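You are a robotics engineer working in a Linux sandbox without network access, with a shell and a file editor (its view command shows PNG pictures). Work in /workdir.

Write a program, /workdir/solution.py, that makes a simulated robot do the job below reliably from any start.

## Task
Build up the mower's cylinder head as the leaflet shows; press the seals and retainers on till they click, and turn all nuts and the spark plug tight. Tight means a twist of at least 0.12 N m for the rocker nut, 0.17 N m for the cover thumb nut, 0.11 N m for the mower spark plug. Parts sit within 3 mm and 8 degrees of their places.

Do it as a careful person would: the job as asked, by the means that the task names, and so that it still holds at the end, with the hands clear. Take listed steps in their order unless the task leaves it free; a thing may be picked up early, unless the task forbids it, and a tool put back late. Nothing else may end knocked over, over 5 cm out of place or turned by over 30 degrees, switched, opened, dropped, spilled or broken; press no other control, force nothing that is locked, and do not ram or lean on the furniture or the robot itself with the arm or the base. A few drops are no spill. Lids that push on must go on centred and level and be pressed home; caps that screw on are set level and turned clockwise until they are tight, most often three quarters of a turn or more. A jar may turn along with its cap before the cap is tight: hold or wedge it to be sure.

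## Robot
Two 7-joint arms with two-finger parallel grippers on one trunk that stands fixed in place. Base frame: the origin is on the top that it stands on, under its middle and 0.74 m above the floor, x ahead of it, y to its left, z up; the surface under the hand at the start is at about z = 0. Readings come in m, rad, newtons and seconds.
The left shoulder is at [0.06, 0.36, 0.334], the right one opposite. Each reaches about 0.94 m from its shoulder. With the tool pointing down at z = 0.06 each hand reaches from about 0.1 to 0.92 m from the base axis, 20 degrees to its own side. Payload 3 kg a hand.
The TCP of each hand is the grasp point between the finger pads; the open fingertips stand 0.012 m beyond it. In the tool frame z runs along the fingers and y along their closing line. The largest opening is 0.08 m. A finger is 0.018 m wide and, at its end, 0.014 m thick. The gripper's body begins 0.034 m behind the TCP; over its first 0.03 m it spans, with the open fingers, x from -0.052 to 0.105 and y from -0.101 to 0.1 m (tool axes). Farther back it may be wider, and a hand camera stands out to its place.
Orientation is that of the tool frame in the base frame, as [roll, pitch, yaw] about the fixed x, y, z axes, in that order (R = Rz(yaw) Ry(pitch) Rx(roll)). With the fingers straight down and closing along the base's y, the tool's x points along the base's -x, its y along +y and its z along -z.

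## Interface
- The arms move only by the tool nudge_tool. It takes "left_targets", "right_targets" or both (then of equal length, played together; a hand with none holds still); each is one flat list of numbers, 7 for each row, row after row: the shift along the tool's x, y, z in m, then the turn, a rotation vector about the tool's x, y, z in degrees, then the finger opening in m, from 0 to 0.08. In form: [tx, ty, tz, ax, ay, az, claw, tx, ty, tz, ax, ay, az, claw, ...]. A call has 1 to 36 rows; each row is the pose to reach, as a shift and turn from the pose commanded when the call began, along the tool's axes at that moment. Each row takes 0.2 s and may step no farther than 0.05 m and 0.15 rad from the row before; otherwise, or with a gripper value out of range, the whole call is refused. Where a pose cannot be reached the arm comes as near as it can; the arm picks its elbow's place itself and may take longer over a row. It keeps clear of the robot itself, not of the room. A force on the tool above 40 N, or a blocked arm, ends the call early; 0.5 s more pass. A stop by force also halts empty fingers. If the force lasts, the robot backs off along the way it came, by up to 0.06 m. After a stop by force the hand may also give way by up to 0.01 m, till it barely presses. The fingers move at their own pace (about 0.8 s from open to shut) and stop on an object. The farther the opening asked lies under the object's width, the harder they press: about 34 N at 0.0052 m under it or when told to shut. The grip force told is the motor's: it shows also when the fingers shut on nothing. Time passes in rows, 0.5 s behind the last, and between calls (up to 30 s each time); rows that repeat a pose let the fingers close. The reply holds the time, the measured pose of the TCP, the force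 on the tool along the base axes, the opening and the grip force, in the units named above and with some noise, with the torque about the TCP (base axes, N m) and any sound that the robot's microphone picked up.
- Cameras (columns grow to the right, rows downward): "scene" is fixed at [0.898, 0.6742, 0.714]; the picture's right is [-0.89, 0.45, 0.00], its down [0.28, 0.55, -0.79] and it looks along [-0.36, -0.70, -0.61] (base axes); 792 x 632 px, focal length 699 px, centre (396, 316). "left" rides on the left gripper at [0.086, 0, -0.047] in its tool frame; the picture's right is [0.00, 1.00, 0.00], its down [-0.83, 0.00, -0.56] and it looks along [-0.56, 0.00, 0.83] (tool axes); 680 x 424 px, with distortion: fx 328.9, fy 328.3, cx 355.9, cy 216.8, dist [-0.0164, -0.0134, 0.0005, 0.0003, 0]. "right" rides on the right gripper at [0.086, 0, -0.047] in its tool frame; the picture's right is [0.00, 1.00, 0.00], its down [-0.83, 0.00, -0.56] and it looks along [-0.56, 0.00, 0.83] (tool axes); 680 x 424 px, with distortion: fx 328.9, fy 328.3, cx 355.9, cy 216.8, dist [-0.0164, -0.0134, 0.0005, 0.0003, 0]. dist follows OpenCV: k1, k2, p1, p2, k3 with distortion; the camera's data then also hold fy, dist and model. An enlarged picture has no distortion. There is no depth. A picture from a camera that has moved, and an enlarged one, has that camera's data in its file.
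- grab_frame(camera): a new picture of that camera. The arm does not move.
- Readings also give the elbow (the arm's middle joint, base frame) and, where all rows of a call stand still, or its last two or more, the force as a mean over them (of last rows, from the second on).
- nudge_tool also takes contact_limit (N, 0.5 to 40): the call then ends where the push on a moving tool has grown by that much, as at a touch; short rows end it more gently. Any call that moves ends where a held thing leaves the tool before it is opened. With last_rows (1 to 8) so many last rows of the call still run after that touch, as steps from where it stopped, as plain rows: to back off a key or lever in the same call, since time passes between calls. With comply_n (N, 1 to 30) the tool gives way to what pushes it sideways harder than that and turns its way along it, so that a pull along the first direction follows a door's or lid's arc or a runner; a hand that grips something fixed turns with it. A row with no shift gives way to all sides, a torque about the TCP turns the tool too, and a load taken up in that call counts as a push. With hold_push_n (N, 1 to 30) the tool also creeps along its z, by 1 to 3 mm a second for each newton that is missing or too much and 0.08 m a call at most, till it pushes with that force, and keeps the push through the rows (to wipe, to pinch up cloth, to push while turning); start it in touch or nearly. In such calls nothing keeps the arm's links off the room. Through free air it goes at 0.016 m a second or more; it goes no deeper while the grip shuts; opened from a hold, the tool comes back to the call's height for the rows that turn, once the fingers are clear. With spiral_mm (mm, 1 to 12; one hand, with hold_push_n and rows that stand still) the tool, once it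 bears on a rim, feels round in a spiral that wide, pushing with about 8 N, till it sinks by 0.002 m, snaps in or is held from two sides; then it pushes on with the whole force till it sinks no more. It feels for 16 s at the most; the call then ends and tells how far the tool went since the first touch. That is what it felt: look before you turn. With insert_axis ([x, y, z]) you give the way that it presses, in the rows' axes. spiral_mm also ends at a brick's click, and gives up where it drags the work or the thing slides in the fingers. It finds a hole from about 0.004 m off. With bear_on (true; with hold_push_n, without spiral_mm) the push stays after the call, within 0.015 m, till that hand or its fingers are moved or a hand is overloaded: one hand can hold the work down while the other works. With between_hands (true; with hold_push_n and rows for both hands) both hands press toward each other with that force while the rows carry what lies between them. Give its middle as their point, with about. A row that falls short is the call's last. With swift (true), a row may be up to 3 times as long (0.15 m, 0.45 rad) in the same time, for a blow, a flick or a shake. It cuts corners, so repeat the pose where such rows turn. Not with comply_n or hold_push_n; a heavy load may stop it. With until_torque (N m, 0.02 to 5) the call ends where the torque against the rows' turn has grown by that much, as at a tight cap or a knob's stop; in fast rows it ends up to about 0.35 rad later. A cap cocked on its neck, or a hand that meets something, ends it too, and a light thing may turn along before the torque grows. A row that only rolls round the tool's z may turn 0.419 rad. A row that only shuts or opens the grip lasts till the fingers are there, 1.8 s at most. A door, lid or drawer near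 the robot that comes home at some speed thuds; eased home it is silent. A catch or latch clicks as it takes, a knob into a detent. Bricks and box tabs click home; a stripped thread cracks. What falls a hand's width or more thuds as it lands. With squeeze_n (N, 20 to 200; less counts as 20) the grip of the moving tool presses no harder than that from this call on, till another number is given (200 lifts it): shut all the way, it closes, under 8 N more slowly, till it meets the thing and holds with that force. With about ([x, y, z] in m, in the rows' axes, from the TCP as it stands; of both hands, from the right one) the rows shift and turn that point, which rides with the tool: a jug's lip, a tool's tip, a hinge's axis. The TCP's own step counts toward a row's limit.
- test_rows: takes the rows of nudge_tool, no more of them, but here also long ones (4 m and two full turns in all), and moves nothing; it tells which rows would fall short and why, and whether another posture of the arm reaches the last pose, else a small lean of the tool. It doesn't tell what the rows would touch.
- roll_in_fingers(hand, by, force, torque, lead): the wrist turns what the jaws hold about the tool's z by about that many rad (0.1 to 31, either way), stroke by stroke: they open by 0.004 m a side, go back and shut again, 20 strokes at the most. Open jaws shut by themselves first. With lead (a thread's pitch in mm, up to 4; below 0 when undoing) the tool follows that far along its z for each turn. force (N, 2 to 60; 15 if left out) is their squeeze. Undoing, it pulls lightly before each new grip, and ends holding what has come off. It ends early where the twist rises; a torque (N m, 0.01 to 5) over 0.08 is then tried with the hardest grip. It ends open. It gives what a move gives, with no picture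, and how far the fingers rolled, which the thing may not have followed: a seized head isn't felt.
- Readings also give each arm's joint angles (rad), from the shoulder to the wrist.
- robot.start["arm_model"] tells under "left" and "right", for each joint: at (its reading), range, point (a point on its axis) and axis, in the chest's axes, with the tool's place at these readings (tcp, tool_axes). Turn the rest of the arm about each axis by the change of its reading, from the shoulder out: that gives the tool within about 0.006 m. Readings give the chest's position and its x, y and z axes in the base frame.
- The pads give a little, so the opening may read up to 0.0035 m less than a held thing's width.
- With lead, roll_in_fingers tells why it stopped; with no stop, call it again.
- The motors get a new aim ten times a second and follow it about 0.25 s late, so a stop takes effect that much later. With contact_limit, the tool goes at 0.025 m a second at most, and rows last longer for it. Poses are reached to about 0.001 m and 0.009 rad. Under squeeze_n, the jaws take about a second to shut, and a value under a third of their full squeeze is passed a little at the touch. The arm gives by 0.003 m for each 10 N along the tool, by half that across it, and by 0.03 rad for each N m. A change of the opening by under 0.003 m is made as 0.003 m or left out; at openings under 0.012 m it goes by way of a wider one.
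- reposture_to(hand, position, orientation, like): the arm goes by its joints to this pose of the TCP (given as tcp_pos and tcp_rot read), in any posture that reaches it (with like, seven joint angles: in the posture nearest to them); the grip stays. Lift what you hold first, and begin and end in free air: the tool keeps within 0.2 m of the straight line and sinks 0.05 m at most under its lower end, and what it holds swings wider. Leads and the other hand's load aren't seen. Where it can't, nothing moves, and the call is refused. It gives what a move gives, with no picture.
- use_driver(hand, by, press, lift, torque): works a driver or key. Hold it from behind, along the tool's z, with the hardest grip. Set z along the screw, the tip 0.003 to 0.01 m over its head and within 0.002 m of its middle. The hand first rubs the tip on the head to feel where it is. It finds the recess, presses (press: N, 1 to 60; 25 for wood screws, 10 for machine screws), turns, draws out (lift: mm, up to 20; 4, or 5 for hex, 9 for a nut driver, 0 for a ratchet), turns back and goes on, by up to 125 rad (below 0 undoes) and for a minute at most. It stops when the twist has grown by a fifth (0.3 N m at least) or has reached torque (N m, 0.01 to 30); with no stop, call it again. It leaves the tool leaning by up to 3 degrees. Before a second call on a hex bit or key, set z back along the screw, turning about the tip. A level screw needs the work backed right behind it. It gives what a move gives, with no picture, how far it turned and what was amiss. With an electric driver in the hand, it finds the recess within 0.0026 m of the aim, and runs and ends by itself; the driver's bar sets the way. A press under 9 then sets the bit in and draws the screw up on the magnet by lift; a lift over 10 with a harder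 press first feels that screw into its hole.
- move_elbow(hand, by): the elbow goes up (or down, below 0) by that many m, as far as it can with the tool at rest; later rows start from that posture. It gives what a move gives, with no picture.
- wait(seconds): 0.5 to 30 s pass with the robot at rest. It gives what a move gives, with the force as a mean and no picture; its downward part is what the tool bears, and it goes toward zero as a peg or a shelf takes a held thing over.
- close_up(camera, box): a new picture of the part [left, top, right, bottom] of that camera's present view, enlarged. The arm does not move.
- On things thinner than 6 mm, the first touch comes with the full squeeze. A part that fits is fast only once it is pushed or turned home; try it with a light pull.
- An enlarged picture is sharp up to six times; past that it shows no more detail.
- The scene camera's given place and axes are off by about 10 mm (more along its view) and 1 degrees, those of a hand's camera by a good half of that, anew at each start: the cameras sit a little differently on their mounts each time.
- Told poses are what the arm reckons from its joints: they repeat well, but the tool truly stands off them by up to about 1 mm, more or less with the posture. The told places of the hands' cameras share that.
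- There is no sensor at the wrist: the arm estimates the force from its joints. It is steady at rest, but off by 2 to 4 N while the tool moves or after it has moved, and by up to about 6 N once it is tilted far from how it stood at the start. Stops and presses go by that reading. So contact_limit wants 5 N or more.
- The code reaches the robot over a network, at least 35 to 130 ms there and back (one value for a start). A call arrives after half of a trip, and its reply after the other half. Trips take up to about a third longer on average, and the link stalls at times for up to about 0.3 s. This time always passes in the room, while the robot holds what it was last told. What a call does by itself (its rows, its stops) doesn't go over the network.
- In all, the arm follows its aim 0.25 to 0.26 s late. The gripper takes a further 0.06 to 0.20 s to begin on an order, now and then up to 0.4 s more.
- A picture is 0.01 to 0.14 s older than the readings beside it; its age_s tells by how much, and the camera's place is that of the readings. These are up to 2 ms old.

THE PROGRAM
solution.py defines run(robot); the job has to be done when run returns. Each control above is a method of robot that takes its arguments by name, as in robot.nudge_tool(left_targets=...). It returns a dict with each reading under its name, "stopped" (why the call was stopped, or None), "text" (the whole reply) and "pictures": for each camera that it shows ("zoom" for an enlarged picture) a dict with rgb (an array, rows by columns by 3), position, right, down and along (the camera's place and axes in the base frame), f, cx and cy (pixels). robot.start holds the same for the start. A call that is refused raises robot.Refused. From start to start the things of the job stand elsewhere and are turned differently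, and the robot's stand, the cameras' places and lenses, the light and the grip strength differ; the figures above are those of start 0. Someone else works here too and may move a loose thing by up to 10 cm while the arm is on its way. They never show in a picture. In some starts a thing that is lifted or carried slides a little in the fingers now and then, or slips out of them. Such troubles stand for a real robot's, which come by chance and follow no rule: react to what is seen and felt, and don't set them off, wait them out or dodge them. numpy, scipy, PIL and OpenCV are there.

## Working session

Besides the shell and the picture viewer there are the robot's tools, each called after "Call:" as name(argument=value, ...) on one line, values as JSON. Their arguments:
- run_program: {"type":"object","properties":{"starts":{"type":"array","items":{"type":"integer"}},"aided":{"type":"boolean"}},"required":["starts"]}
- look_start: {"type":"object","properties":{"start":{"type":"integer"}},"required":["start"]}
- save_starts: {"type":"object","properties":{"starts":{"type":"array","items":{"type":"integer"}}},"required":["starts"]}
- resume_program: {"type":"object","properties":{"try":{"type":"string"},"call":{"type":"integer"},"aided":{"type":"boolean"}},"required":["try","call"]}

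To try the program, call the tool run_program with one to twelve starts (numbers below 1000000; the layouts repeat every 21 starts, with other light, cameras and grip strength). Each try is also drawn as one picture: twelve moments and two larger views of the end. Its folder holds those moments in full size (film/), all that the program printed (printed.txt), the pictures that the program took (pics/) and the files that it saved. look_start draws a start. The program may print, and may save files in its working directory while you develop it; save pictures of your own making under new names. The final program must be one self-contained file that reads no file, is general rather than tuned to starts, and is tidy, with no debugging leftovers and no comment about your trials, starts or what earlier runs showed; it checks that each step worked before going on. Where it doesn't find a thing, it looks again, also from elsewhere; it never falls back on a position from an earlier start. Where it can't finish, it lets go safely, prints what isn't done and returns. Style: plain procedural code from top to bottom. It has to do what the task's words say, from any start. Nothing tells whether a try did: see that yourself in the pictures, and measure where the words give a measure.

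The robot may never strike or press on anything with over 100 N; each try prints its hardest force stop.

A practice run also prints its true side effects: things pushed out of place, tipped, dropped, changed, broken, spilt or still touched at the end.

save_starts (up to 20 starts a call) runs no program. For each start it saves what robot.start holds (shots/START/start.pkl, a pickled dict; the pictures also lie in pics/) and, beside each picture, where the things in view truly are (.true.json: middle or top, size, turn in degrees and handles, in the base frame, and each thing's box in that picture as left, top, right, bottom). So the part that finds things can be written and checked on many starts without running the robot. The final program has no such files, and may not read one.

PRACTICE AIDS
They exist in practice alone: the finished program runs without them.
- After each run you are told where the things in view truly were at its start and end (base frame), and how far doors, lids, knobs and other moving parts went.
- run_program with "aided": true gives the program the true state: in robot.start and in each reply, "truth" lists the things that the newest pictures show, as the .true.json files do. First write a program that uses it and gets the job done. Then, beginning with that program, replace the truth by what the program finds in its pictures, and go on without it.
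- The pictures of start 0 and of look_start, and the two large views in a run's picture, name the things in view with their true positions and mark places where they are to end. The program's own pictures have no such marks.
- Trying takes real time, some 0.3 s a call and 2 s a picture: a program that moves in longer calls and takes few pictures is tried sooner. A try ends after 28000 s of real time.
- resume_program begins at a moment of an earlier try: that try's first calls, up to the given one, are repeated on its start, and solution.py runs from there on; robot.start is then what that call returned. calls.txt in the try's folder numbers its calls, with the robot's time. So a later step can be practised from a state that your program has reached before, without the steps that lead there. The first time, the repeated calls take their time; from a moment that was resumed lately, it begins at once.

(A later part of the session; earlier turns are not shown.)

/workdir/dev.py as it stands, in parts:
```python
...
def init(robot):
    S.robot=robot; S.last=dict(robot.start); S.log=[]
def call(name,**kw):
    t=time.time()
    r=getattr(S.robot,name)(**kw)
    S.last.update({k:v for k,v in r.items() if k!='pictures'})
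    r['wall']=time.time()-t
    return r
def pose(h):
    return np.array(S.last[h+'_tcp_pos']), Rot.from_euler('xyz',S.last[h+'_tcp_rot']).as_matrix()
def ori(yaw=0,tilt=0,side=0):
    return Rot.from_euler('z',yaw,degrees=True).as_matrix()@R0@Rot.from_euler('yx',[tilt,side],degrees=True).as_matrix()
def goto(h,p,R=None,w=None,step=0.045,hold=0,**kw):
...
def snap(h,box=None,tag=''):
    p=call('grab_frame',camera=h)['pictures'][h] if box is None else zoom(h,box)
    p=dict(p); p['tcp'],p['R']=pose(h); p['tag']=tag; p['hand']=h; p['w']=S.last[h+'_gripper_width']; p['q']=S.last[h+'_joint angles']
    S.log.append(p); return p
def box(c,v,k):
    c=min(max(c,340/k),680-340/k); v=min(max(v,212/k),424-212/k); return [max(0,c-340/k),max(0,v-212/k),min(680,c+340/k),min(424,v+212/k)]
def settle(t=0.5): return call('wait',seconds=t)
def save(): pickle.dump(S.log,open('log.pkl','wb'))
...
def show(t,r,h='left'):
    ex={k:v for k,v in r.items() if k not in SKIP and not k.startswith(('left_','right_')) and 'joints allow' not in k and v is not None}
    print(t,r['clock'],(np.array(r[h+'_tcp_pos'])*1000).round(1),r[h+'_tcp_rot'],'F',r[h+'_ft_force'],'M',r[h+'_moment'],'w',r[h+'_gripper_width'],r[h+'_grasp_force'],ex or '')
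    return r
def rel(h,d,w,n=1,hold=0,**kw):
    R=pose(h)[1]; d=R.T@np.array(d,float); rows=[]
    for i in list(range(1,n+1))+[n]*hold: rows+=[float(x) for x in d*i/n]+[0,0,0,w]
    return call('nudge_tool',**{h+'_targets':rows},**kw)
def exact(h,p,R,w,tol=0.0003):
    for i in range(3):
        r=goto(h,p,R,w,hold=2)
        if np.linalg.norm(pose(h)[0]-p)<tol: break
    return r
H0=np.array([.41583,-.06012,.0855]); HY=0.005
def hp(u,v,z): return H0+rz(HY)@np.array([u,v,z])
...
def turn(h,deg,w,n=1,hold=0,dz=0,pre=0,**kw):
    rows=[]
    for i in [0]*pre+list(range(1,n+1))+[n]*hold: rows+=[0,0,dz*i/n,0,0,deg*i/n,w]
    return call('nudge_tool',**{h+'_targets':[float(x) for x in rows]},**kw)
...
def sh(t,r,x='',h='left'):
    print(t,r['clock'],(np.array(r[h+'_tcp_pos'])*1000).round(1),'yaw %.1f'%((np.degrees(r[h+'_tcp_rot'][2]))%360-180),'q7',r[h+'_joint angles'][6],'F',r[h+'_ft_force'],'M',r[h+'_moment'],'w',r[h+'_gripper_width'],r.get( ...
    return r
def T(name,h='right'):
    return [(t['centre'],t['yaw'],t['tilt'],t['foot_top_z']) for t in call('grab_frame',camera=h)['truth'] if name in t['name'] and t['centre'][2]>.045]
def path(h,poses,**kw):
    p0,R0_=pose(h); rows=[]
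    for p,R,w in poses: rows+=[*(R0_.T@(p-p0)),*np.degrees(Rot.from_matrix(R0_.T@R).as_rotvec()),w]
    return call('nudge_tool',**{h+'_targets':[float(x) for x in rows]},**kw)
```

View /workdir/pics/a.png

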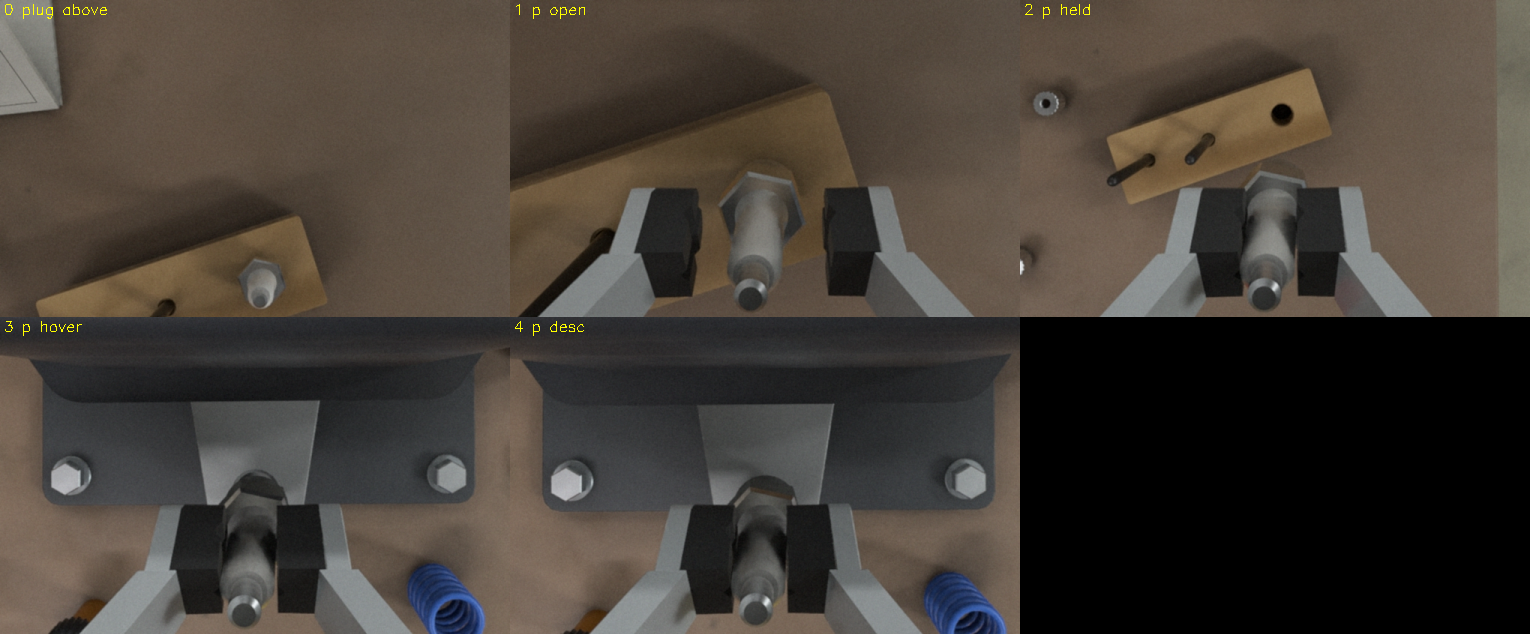

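```bash
cd /workdir; cat > solution.py <<'E'
import sys; sys.path.insert(0,'/workdir')
from dev import *
import dev
def cone(h,p,a,b,tilt,w,step=8.4):
    n=int(np.ceil(abs(b-a)/step)); return [(p,ori(a+(b-a)*i/n,tilt),w) for i in range(1,n+1)]
def run(robot):
    init(robot); h='left'
    try:
        settle(); print(T('spark',h),T('spark','scene'))
        p=pose(h)[0]; sh('first',path(h,cone(h,p,0,-40,35,0)),T('spark',h))
        a=-40
        for k in range(30):
            p=hp(.094,0,.0189-min(k*.0003,.008))
            if k%2: 
                path(h,[(p,ori(-40,35),.02)]); r0=path(h,cone(h,p,-40,50,35,.02,23),swift=True)
                r=path(h,[(p,ori(50,35),0)]+cone(h,p,50,-40,35,0))
            else: r=path(h,[(p,ori(-40,35),.02)]+cone(h,p,-40,50,35,.02)+[(p,ori(50,35),0)]+cone(h,p,50,-40,35,0))
            t=T('spark',h); sh(f's{k}',r,t)
            if k>3 and t and last and abs(t[0][1]-last[0][1])<5: break
            last=t
        path(h,[(p,ori(-40,35),.036)]); path(h,cone(h,p,-40,30,35,.036)); snap(h,box(345,300,1.8),'seated')
        q=hp(.094,0,-.008); sh('tohex',goto(h,q,ori(30,40),.036,step=.004,contact_limit=8)); snap(h,box(345,300,1.8),'hex')
        sh('shut',turn(h,0,0),T('spark',h)); snap(h,box(345,300,1.8),'hex')
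        for a in range(30,-40,-5): sh('hex',path(h,cone(h,q,a,a-5,40,0)),T('spark',h))
        turn(h,0,.036); goto(h,q,ori(0,40),.036); rel(h,[.05,0,.1],.036,n=4); goto(h,[.45,.38,.35],ori(0))
        h='right'; dev.H0[:]=[.41583,-.061,.085]
        goto(h,hp(0,-.08,.14),ori(125),.029); q=hp(0,-.08,.046); exact(h,q,ori(125),.029)
        for w in (.029,0):
            for X in (.12,.16,.2,.24,.28,.32):
                o=[]
                for n in (3,3,8):
                    turn(h,0,w); r=turn(h,70,w,n=n,until_torque=X); o.append((bool(r['stopped']),r['right_moment'][2]))
                    turn(h,0,.029); goto(h,q,ori(125),.029)
                print(w,X,o,T('thumb'),flush=True)
        r=call('roll_in_fingers',hand=h,by=1.0,force=60,torque=.2,lead=1.0); show('roll',r,h); print(T('thumb'))
    finally: save()
E
```

```text
(no output)
```

Call:
resume_program(try="017_start0", call=246, aided=true)

```text
start 0: the program ran to its end; ended at 727 s after 297 calls; force stops 1, the hardest at 40 N; side effects: none; picture: runs/018_start0/film.png
truly, at the start (base frame, m): valve spring middle [0.571, 0.022, 0.015], turned 83.0 degrees; pushrod middle [0.403, 0.285, 0.055], turned 108.0 degrees; rocker arm middle [0.619, 0.23, 0.01], turned 62.0 degrees; valve spring middle [0.453, 0.072, 0.015], turned 70.0 degrees; pushrod middle [0.39, 0.324, 0.055], turned 108.0 degrees; rocker arm middle [0.621, 0.295, 0.01], turned 77.0 degrees; guide plate middle [0.642, -0.02, 0.01], turned 99.0 degrees; cork gasket middle [0.311, -0.337, 0.018], turned 101.0 degrees; rocker cover middle [0.598, -0.407, 0.049], turned 104.0 degrees; stem seal middle [0.66, 0.133, 0.006], turned 95.0 degrees; spring retainer middle [0.377, 0.154, 0.005], turned 66.0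 degrees; rocker nut middle [0.365, 0.206, 0.008], turned 77.0 degrees; cover thumb nut middle [0.66, -0.236, 0.016], turned 109.0 degrees; stem seal middle [0.671, 0.066, 0.006], turned 78.0 degrees; spring retainer middle [0.515, 0.083, 0.005], turned 119.0 degrees; rocker nut middle [0.482, 0.183, 0.008], turned 67.0 degrees
truly, at the end (base frame, m): valve spring middle [0.571, 0.022, 0.015], turned 83.0 degrees; pushrod middle [0.399, 0.287, 0.055], turned 109.0 degrees; rocker arm middle [0.619, 0.23, 0.01], turned 62.0 degrees; valve spring middle [0.453, 0.072, 0.015], turned 70.0 degrees; pushrod middle [0.386, 0.327, 0.055], turned 109.0 degrees; rocker arm middle [0.621, 0.295, 0.01], turned 77.0 degrees; guide plate middle [0.642, -0.02, 0.01], turned 99.0 degrees; cork gasket middle [0.415, -0.06, 0.087], turned 90.0 degrees; rocker cover middle [0.415, -0.059, 0.138], turned 90.0 degrees; stem seal middle [0.66, 0.133, 0.006], turned 95.0 degrees; spring retainer middle [0.377, 0.154, 0.005], turned 66.0 degrees; rocker nut middle [0.365, 0.206, 0.008], turned 77.0 degrees; cover thumb nut middle [0.415, -0.14, 0.109], turned 91.0 degrees; stem seal middle [0.671, 0.066, 0.006], turned 78.0 degrees; spring retainer middle [0.515, 0.083, 0.005], turned 119.0 degrees; rocker nut middle [0.482, 0.183, 0.008], turned 67.0 degrees
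-0.3 q7 0.595 F [3.8, -5.6, 1.6] M [0.41, 0.07, -0.09] w 0.0217   [] wall 2.0
hex 489.2 [509.8 -60.1  77.9] yaw -5.3 q7 0.548 F [3.3, -6.8, 1.0] M [0.35, -0.06, -0.08] w 0.021   [] wall 1.9
hex 490.1 [509.4 -60.2  77.8] yaw -9.9 q7 0.503 F [0.9, -5.1, 2.4] M [0.26, 0.13, 0.09] w 0.0203   [] wall 2.1
hex 491.0 [509.9 -60.3  77.8] yaw -14.4 q7 0.454 F [0.7, -8.3, 1.4] M [0.37, 0.09, 0.43] w 0.0203   [] wall 2.0
hex 491.9 [509.2 -60.2  77.7] yaw -19.9 q7 0.394 F [0.7, -11.1, 1.3] M [0.42, 0.0, 0.5] w 0.021   [] wall 2.0
hex 492.7 [509.5 -60.3  77.7] yaw -24.9 q7 0.337 F [-0.6, -9.6, 1.9] M [0.51, 0.17, 0.63] w 0.0217   [] wall 2.0
hex 493.6 [509.5 -60.4  77.6] yaw -30.1 q7 0.274 F [-0.5, -9.7, 2.7] M [0.29, -0.02, 0.62] w 0.0224   [] wall 1.8
hex 494.4 [509.5 -60.4  77.4] yaw -35.4 q7 0.209 F [-1.5, -13.1, 1.4] M [0.38, 0.01, 0.55] w 0.0227   [] wall 1.9
hex 495.3 [509.2 -59.9  77.3] yaw -40.4 q7 0.148 F [-0.8, -14.3, 1.2] M [0.47, 0.18, 0.43] w 0.0231   [] wall 1.8
0.029 0.12 [(False, 0.08), (True, -0.24), (True, 0.11)] [([0.415, -0.14, 0.109], 101.0, 0, [0.093, 0.125])]
0.029 0.16 [(True, 0.13), (False, -0.11), (True, 0.17)] [([0.415, -0.14, 0.109], 102.0, 0, [0.093, 0.125])]
0.029 0.2 [(False, 0.05), (False, 0.0), (False, 0.05)] [([0.415, -0.14, 0.109], 102.0, 0, [0.093, 0.125])]
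0.029 0.24 [(False, -0.03), (False, 0.06), (False, 0.03)] [([0.415, -0.14, 0.109], 103.0, 0, [0.093, 0.125])]
0.029 0.28 [(False, -0.18), (False, -0.03), (False, 0.05)] [([0.415, -0.14, 0.109], 104.0, 0, [0.093, 0.125])]
0.029 0.32 [(False, -0.06), (False, -0.07), (False, -0.11)] [([0.415, -0.14, 0.109], 104.0, 0, [0.093, 0.125])]
0 0.12 [(True, -0.04), (True, 0.09), (True, 0.08)] [([0.415, -0.14, 0.109], 104.0, 0, [0.093, 0.125])]
0 0.16 [(True, 0.03), (True, -0.05), (True, -0.08)] [([0.415, -0.14, 0.109], 105.0, 0, [0.093, 0.125])]
0 0.2 [(True, 0.05), (True, 0.03), (True, 0.04)] [([0.415, -0.14, 0.109], 103.0, 0, [0.093, 0.125])]
0 0.24 [(True, -0.02), (False, 0.05), (True, 0.04)] [([0.415, -0.14, 0.109], 100.0, 0, [0.093, 0.125])]
0 0.28 [(False, -0.03), (True, 0.07), (False, 0.08)] [([0.415, -0.14, 0.109], 95.0, 0, [0.093, 0.125])]
0 0.32 [(False, 0.08), (False, 0.03), (True, 0.14)] [([0.415, -0.14, 0.109], 92.0, 0, [0.093, 0.125])]
roll 726.5 [ 414.9 -140.5  134.2] [3.137, -0.005, -1.995] F [-0.2, 0.4, 1.1] M [-0.09, -0.01, -0.02] w 0.0343 0.1 {'stops so far': '1, the hardest at 40 N', 'fingers rolled': 0.995, 'strokes': 2}
[([0.415, -0.14, 0.109], 91.0, 0, [0.093, 0.125])]
```

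```bash
cd /workdir; cat runs/018_start0/printed.txt | sed -E 's/q7 [-0-9.]+//; s/\[0.509, -0.06, /[/' | cut -c1-300 | head -80; tail -1 runs/018_start0/calls.txt
```

```text
[] []
first 287.7 [509.4 -60.5 104.5] yaw -40.1  F [-1.0, -5.0, -1.1] M [0.22, 0.09, 0.37] w 0.0119   [] wall 3.8
s0 294.8 [511.1 -61.6 104.4] yaw -40.1  F [4.6, -9.8, -1.7] M [0.23, 0.08, 0.14] w 0.0115   [] wall 16.8
s1 300.7 [509.4 -60.4 104.2] yaw -39.8  F [-1.8, -0.1, 2.8] M [0.4, 0.03, 0.17] w 0.0119   [] wall 7.4
s2 306.8 [510.  -60.8 103.2] yaw -40.3  F [0.2, -5.7, -1.2] M [0.44, 0.16, 0.05] w 0.0119   [] wall 13.6
s3 312.5 [509.8 -61.  103.4] yaw -40.4  F [0.2, -3.3, -2.3] M [0.53, 0.1, 0.16] w 0.0119   [] wall 9.1
s4 318.6 [510.2 -61.1 103.4] yaw -40.2  F [3.3, -6.1, -1.0] M [0.46, 0.05, 0.05] w 0.0119   [] wall 14.9
s5 324.5 [509.7 -60.7 102.8] yaw -40.4  F [-2.3, -3.2, -0.7] M [0.49, 0.0, 0.09] w 0.0119   [] wall 7.2
s6 330.5 [510.  -60.9 102.8] yaw -39.9  F [1.7, -6.8, 0.4] M [0.25, -0.05, 0.21] w 0.0119   [] wall 15.3
s7 337.0 [508.9 -60.1 102.4] yaw -39.9  F [-0.9, -3.0, 3.7] M [0.47, 0.04, 0.04] w 0.0119   [] wall 8.2
s8 343.1 [510.3 -61.1 100.8] yaw -40.4  F [2.0, -8.5, 0.4] M [0.38, -0.17, 0.09] w 0.0119   [] wall 14.3
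s9 350.3 [509.8 -60.7 102.3] yaw -39.7  F [2.5, -3.9, -0.2] M [0.29, -0.19, 0.12] w 0.0119   [] wall 8.2
s10 356.4 [510.  -60.7 101.3] yaw -39.9  F [3.7, -7.1, -1.5] M [0.4, 0.22, 0.22] w 0.0119   [] wall 14.2
s11 363.6 [509.4 -60.2 101.5] yaw -40.2  F [-0.1, -4.5, -0.3] M [0.62, 0.09, 0.0] w 0.0119   [] wall 7.8
s12 369.7 [509.9 -61.  100.7] yaw -40.2  F [3.4, -6.6, -0.8] M [0.38, 0.0, 0.03] w 0.0115   [] wall 14.0
s13 376.1 [509.9 -60.8 100.4] yaw -40.5  F [1.7, -3.4, -0.3] M [0.43, -0.14, 0.11] w 0.0115   [] wall 7.6
s14 382.4 [509.7 -60.6 100.5] yaw -40.0  F [2.1, -6.4, -0.3] M [0.4, -0.06, -0.09] w 0.0119   [] wall 14.8
s15 388.4 [509.5 -60.6 100.5] yaw -40.4  F [-0.4, -0.7, 1.1] M [0.61, 0.09, 0.16] w 0.0119   [] wall 7.4
s16 394.7 [509.6 -60.6 100.4] yaw -39.9  F [3.2, -2.7, 1.2] M [0.44, 0.16, 0.16] w 0.0119   [] wall 13.8
s17 400.4 [510.  -61.  100.5] yaw -40.2  F [0.7, -1.7, 2.2] M [0.48, 0.06, 0.11] w 0.0115   [] wall 7.1
s18 406.5 [509.6 -60.6  99.7] yaw -39.8  F [1.9, -3.1, 2.9] M [0.46, 0.1, 0.19] w 0.0119   [] wall 14.2
s19 412.9 [509.9 -60.7  99.1] yaw -39.8  F [0.8, -2.2, 2.2] M [0.58, 0.03, 0.05] w 0.0119   [] wall 7.6
s20 419.0 [509.4 -60.3  98.6] yaw -40.0  F [0.5, -2.6, 0.5] M [0.42, 0.12, 0.29] w 0.0123   [] wall 13.8
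s21 426.2 [509.9 -60.7  98.9] yaw -40.0  F [0.4, -2.7, 1.1] M [0.47, 0.05, 0.2] w 0.0119   [] wall 7.9
s22 432.3 [509.5 -60.4  98. ] yaw -39.8  F [2.8, -6.6, 0.3] M [0.36, 0.08, 0.21] w 0.0123   [] wall 13.1
s23 440.1 [510.2 -61.1  98.1] yaw -39.7  F [3.0, -4.5, 1.8] M [0.4, 0.0, 0.19] w 0.0119   [] wall 8.2
s24 446.1 [509.8 -60.7  97.6] yaw -39.8  F [0.6, -6.1, 0.7] M [0.5, 0.17, 0.22] w 0.0123   [] wall 13.7
s25 452.7 [510.  -60.9  97.1] yaw -40.0  F [-0.3, -3.8, 1.9] M [0.54, 0.03, 0.1] w 0.0123   [] wall 7.1
s26 458.8 [509.1 -60.1  97.5] yaw -40.1  F [-1.2, -3.8, 1.4] M [0.54, 0.0, 0.12] w 0.0123   [] wall 13.4
s27 464.8 [509.9 -60.9  97.1] yaw -40.6  F [1.7, -5.4, 0.4] M [0.52, 0.02, 0.09] w 0.0123   [] wall 7.5
s28 470.8 [509.7 -60.8  97. ] yaw -39.6  F [4.4, -5.8, -0.9] M [0.37, 0.19, 0.34] w 0.0123   [] wall 13.7
s29 476.6 [510.  -61.1  97.3] yaw -40.3  F [0.0, -2.1, 1.7] M [0.44, -0.02, 0.23] w 0.0123   [] wall 7.3
tohex 482.1 [510.3 -60.1  77.6] yaw 30.2  F [0.9, -0.6, 1.4] M [0.13, 0.03, 0.17] w 0.036    wall 3.3
shut 483.1 [509.9 -59.8  77.6] yaw 30.2  F [-0.6, 1.1, 1.9] M [0.23, -0.01, 0.19] w 0.0231   [] wall 2.1
hex 484.1 [509.9 -59.8  77.6] yaw 25.2  F [1.0, -0.4, 0.6] M [0.33, 0.01, 0.31] w 0.0231   [] wall 2.0
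hex 484.9 [510.  -59.9  77.5] yaw 20.0  F [-0.5, 1.1, 2.4] M [0.15, -0.01, 0.54] w 0.0231   [] wall 1.7
hex 485.8 [509.7 -59.9  77.8] yaw 14.7  F [2.9, -1.9, -0.9] M [0.18, 0.07, 0.31] w 0.0231   [] wall 1.7
hex 486.6 [510.2 -59.9  77.8] yaw 9.9  F [1.8, -3.3, 0.9] M [0.25, 0.0, 0.07] w 0.0227   [] wall 2.1
hex 487.5 [510.  -60.   77.8] yaw 5.0  F [2.8, -4.4, 1.6] M [0.31, 0.02, 0.11] w 0.0224   [] wall 2.4
hex 488.4 [509.7 -60.1  77.8] yaw -0.3  F [3.8, -5.6, 1.6] M [0.41, 0.07, -0.09] w 0.0217   [] wall 2.0
hex 489.2 [509.8 -60.1  77.9] yaw -5.3  F [3.3, -6.8, 1.0] M [0.35, -0.06, -0.08] w 0.021   [] wall 1.9
hex 490.1 [509.4 -60.2  77.8] yaw -9.9  F [0.9, -5.1, 2.4] M [0.26, 0.13, 0.09] w 0.0203   [] wall 2.1
hex 491.0 [509.9 -60.3  77.8] yaw -14.4  F [0.7, -8.3, 1.4] M [0.37, 0.09, 0.43] w 0.0203   [] wall 2.0
hex 491.9 [509.2 -60.2  77.7] yaw -19.9  F [0.7, -11.1, 1.3] M [0.42, 0.0, 0.5] w 0.021   [] wall 2.0
hex 492.7 [509.5 -60.3  77.7] yaw -24.9  F [-0.6, -9.6, 1.9] M [0.51, 0.17, 0.63] w 0.0217   [] wall 2.0
hex 493.6 [509.5 -60.4  77.6] yaw -30.1  F [-0.5, -9.7, 2.7] M [0.29, -0.02, 0.62] w 0.0224   [] wall 1.8
hex 494.4 [509.5 -60.4  77.4] yaw -35.4  F [-1.5, -13.1, 1.4] M [0.38, 0.01, 0.55] w 0.0227   [] wall 1.9
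hex 495.3 [509.2 -59.9  77.3] yaw -40.4  F [-0.8, -14.3, 1.2] M [0.47, 0.18, 0.43] w 0.0231   [] wall 1.8
0.029 0.12 [(False, 0.08), (True, -0.24), (True, 0.11)] [([0.415, -0.14, 0.109], 101.0, 0, [0.093, 0.125])]
0.029 0.16 [(True, 0.13), (False, -0.11), (True, 0.17)] [([0.415, -0.14, 0.109], 102.0, 0, [0.093, 0.125])]
0.029 0.2 [(False, 0.05), (False, 0.0), (False, 0.05)] [([0.415, -0.14, 0.109], 102.0, 0, [0.093, 0.125])]
0.029 0.24 [(False, -0.03), (False, 0.06), (False, 0.03)] [([0.415, -0.14, 0.109], 103.0, 0, [0.093, 0.125])]
0.029 0.28 [(False, -0.18), (False, -0.03), (False, 0.05)] [([0.415, -0.14, 0.109], 104.0, 0, [0.093, 0.125])]
0.029 0.32 [(False, -0.06), (False, -0.07), (False, -0.11)] [([0.415, -0.14, 0.109], 104.0, 0, [0.093, 0.125])]
0 0.12 [(True, -0.04), (True, 0.09), (True, 0.08)] [([0.415, -0.14, 0.109], 104.0, 0, [0.093, 0.125])]
0 0.16 [(True, 0.03), (True, -0.05), (True, -0.08)] [([0.415, -0.14, 0.109], 105.0, 0, [0.093, 0.125])]
0 0.2 [(True, 0.05), (True, 0.03), (True, 0.04)] [([0.415, -0.14, 0.109], 103.0, 0, [0.093, 0.125])]
0 0.24 [(True, -0.02), (False, 0.05), (True, 0.04)] [([0.415, -0.14, 0.109], 100.0, 0, [0.093, 0.125])]
0 0.28 [(False, -0.03), (True, 0.07), (False, 0.08)] [([0.415, -0.14, 0.109], 95.0, 0, [0.093, 0.125])]
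0 0.32 [(False, 0.08), (False, 0.03), (True, 0.14)] [([0.415, -0.14, 0.109], 92.0, 0, [0.093, 0.125])]
roll 726.5 [ 414.9 -140.5  134.2] [3.137, -0.005, -1.995] F [-0.2, 0.4, 1.1] M [-0.09, -0.01, -0.02] w 0.0343 0.1 {'stops so far': '1, the hardest at 40 N', 'fingers rolled': 0.995, 'strokes': 2}
[([0.415, -0.14, 0.109], 91.0, 0, [0.093, 0.125])]
543 726.6 s grab_frame
```

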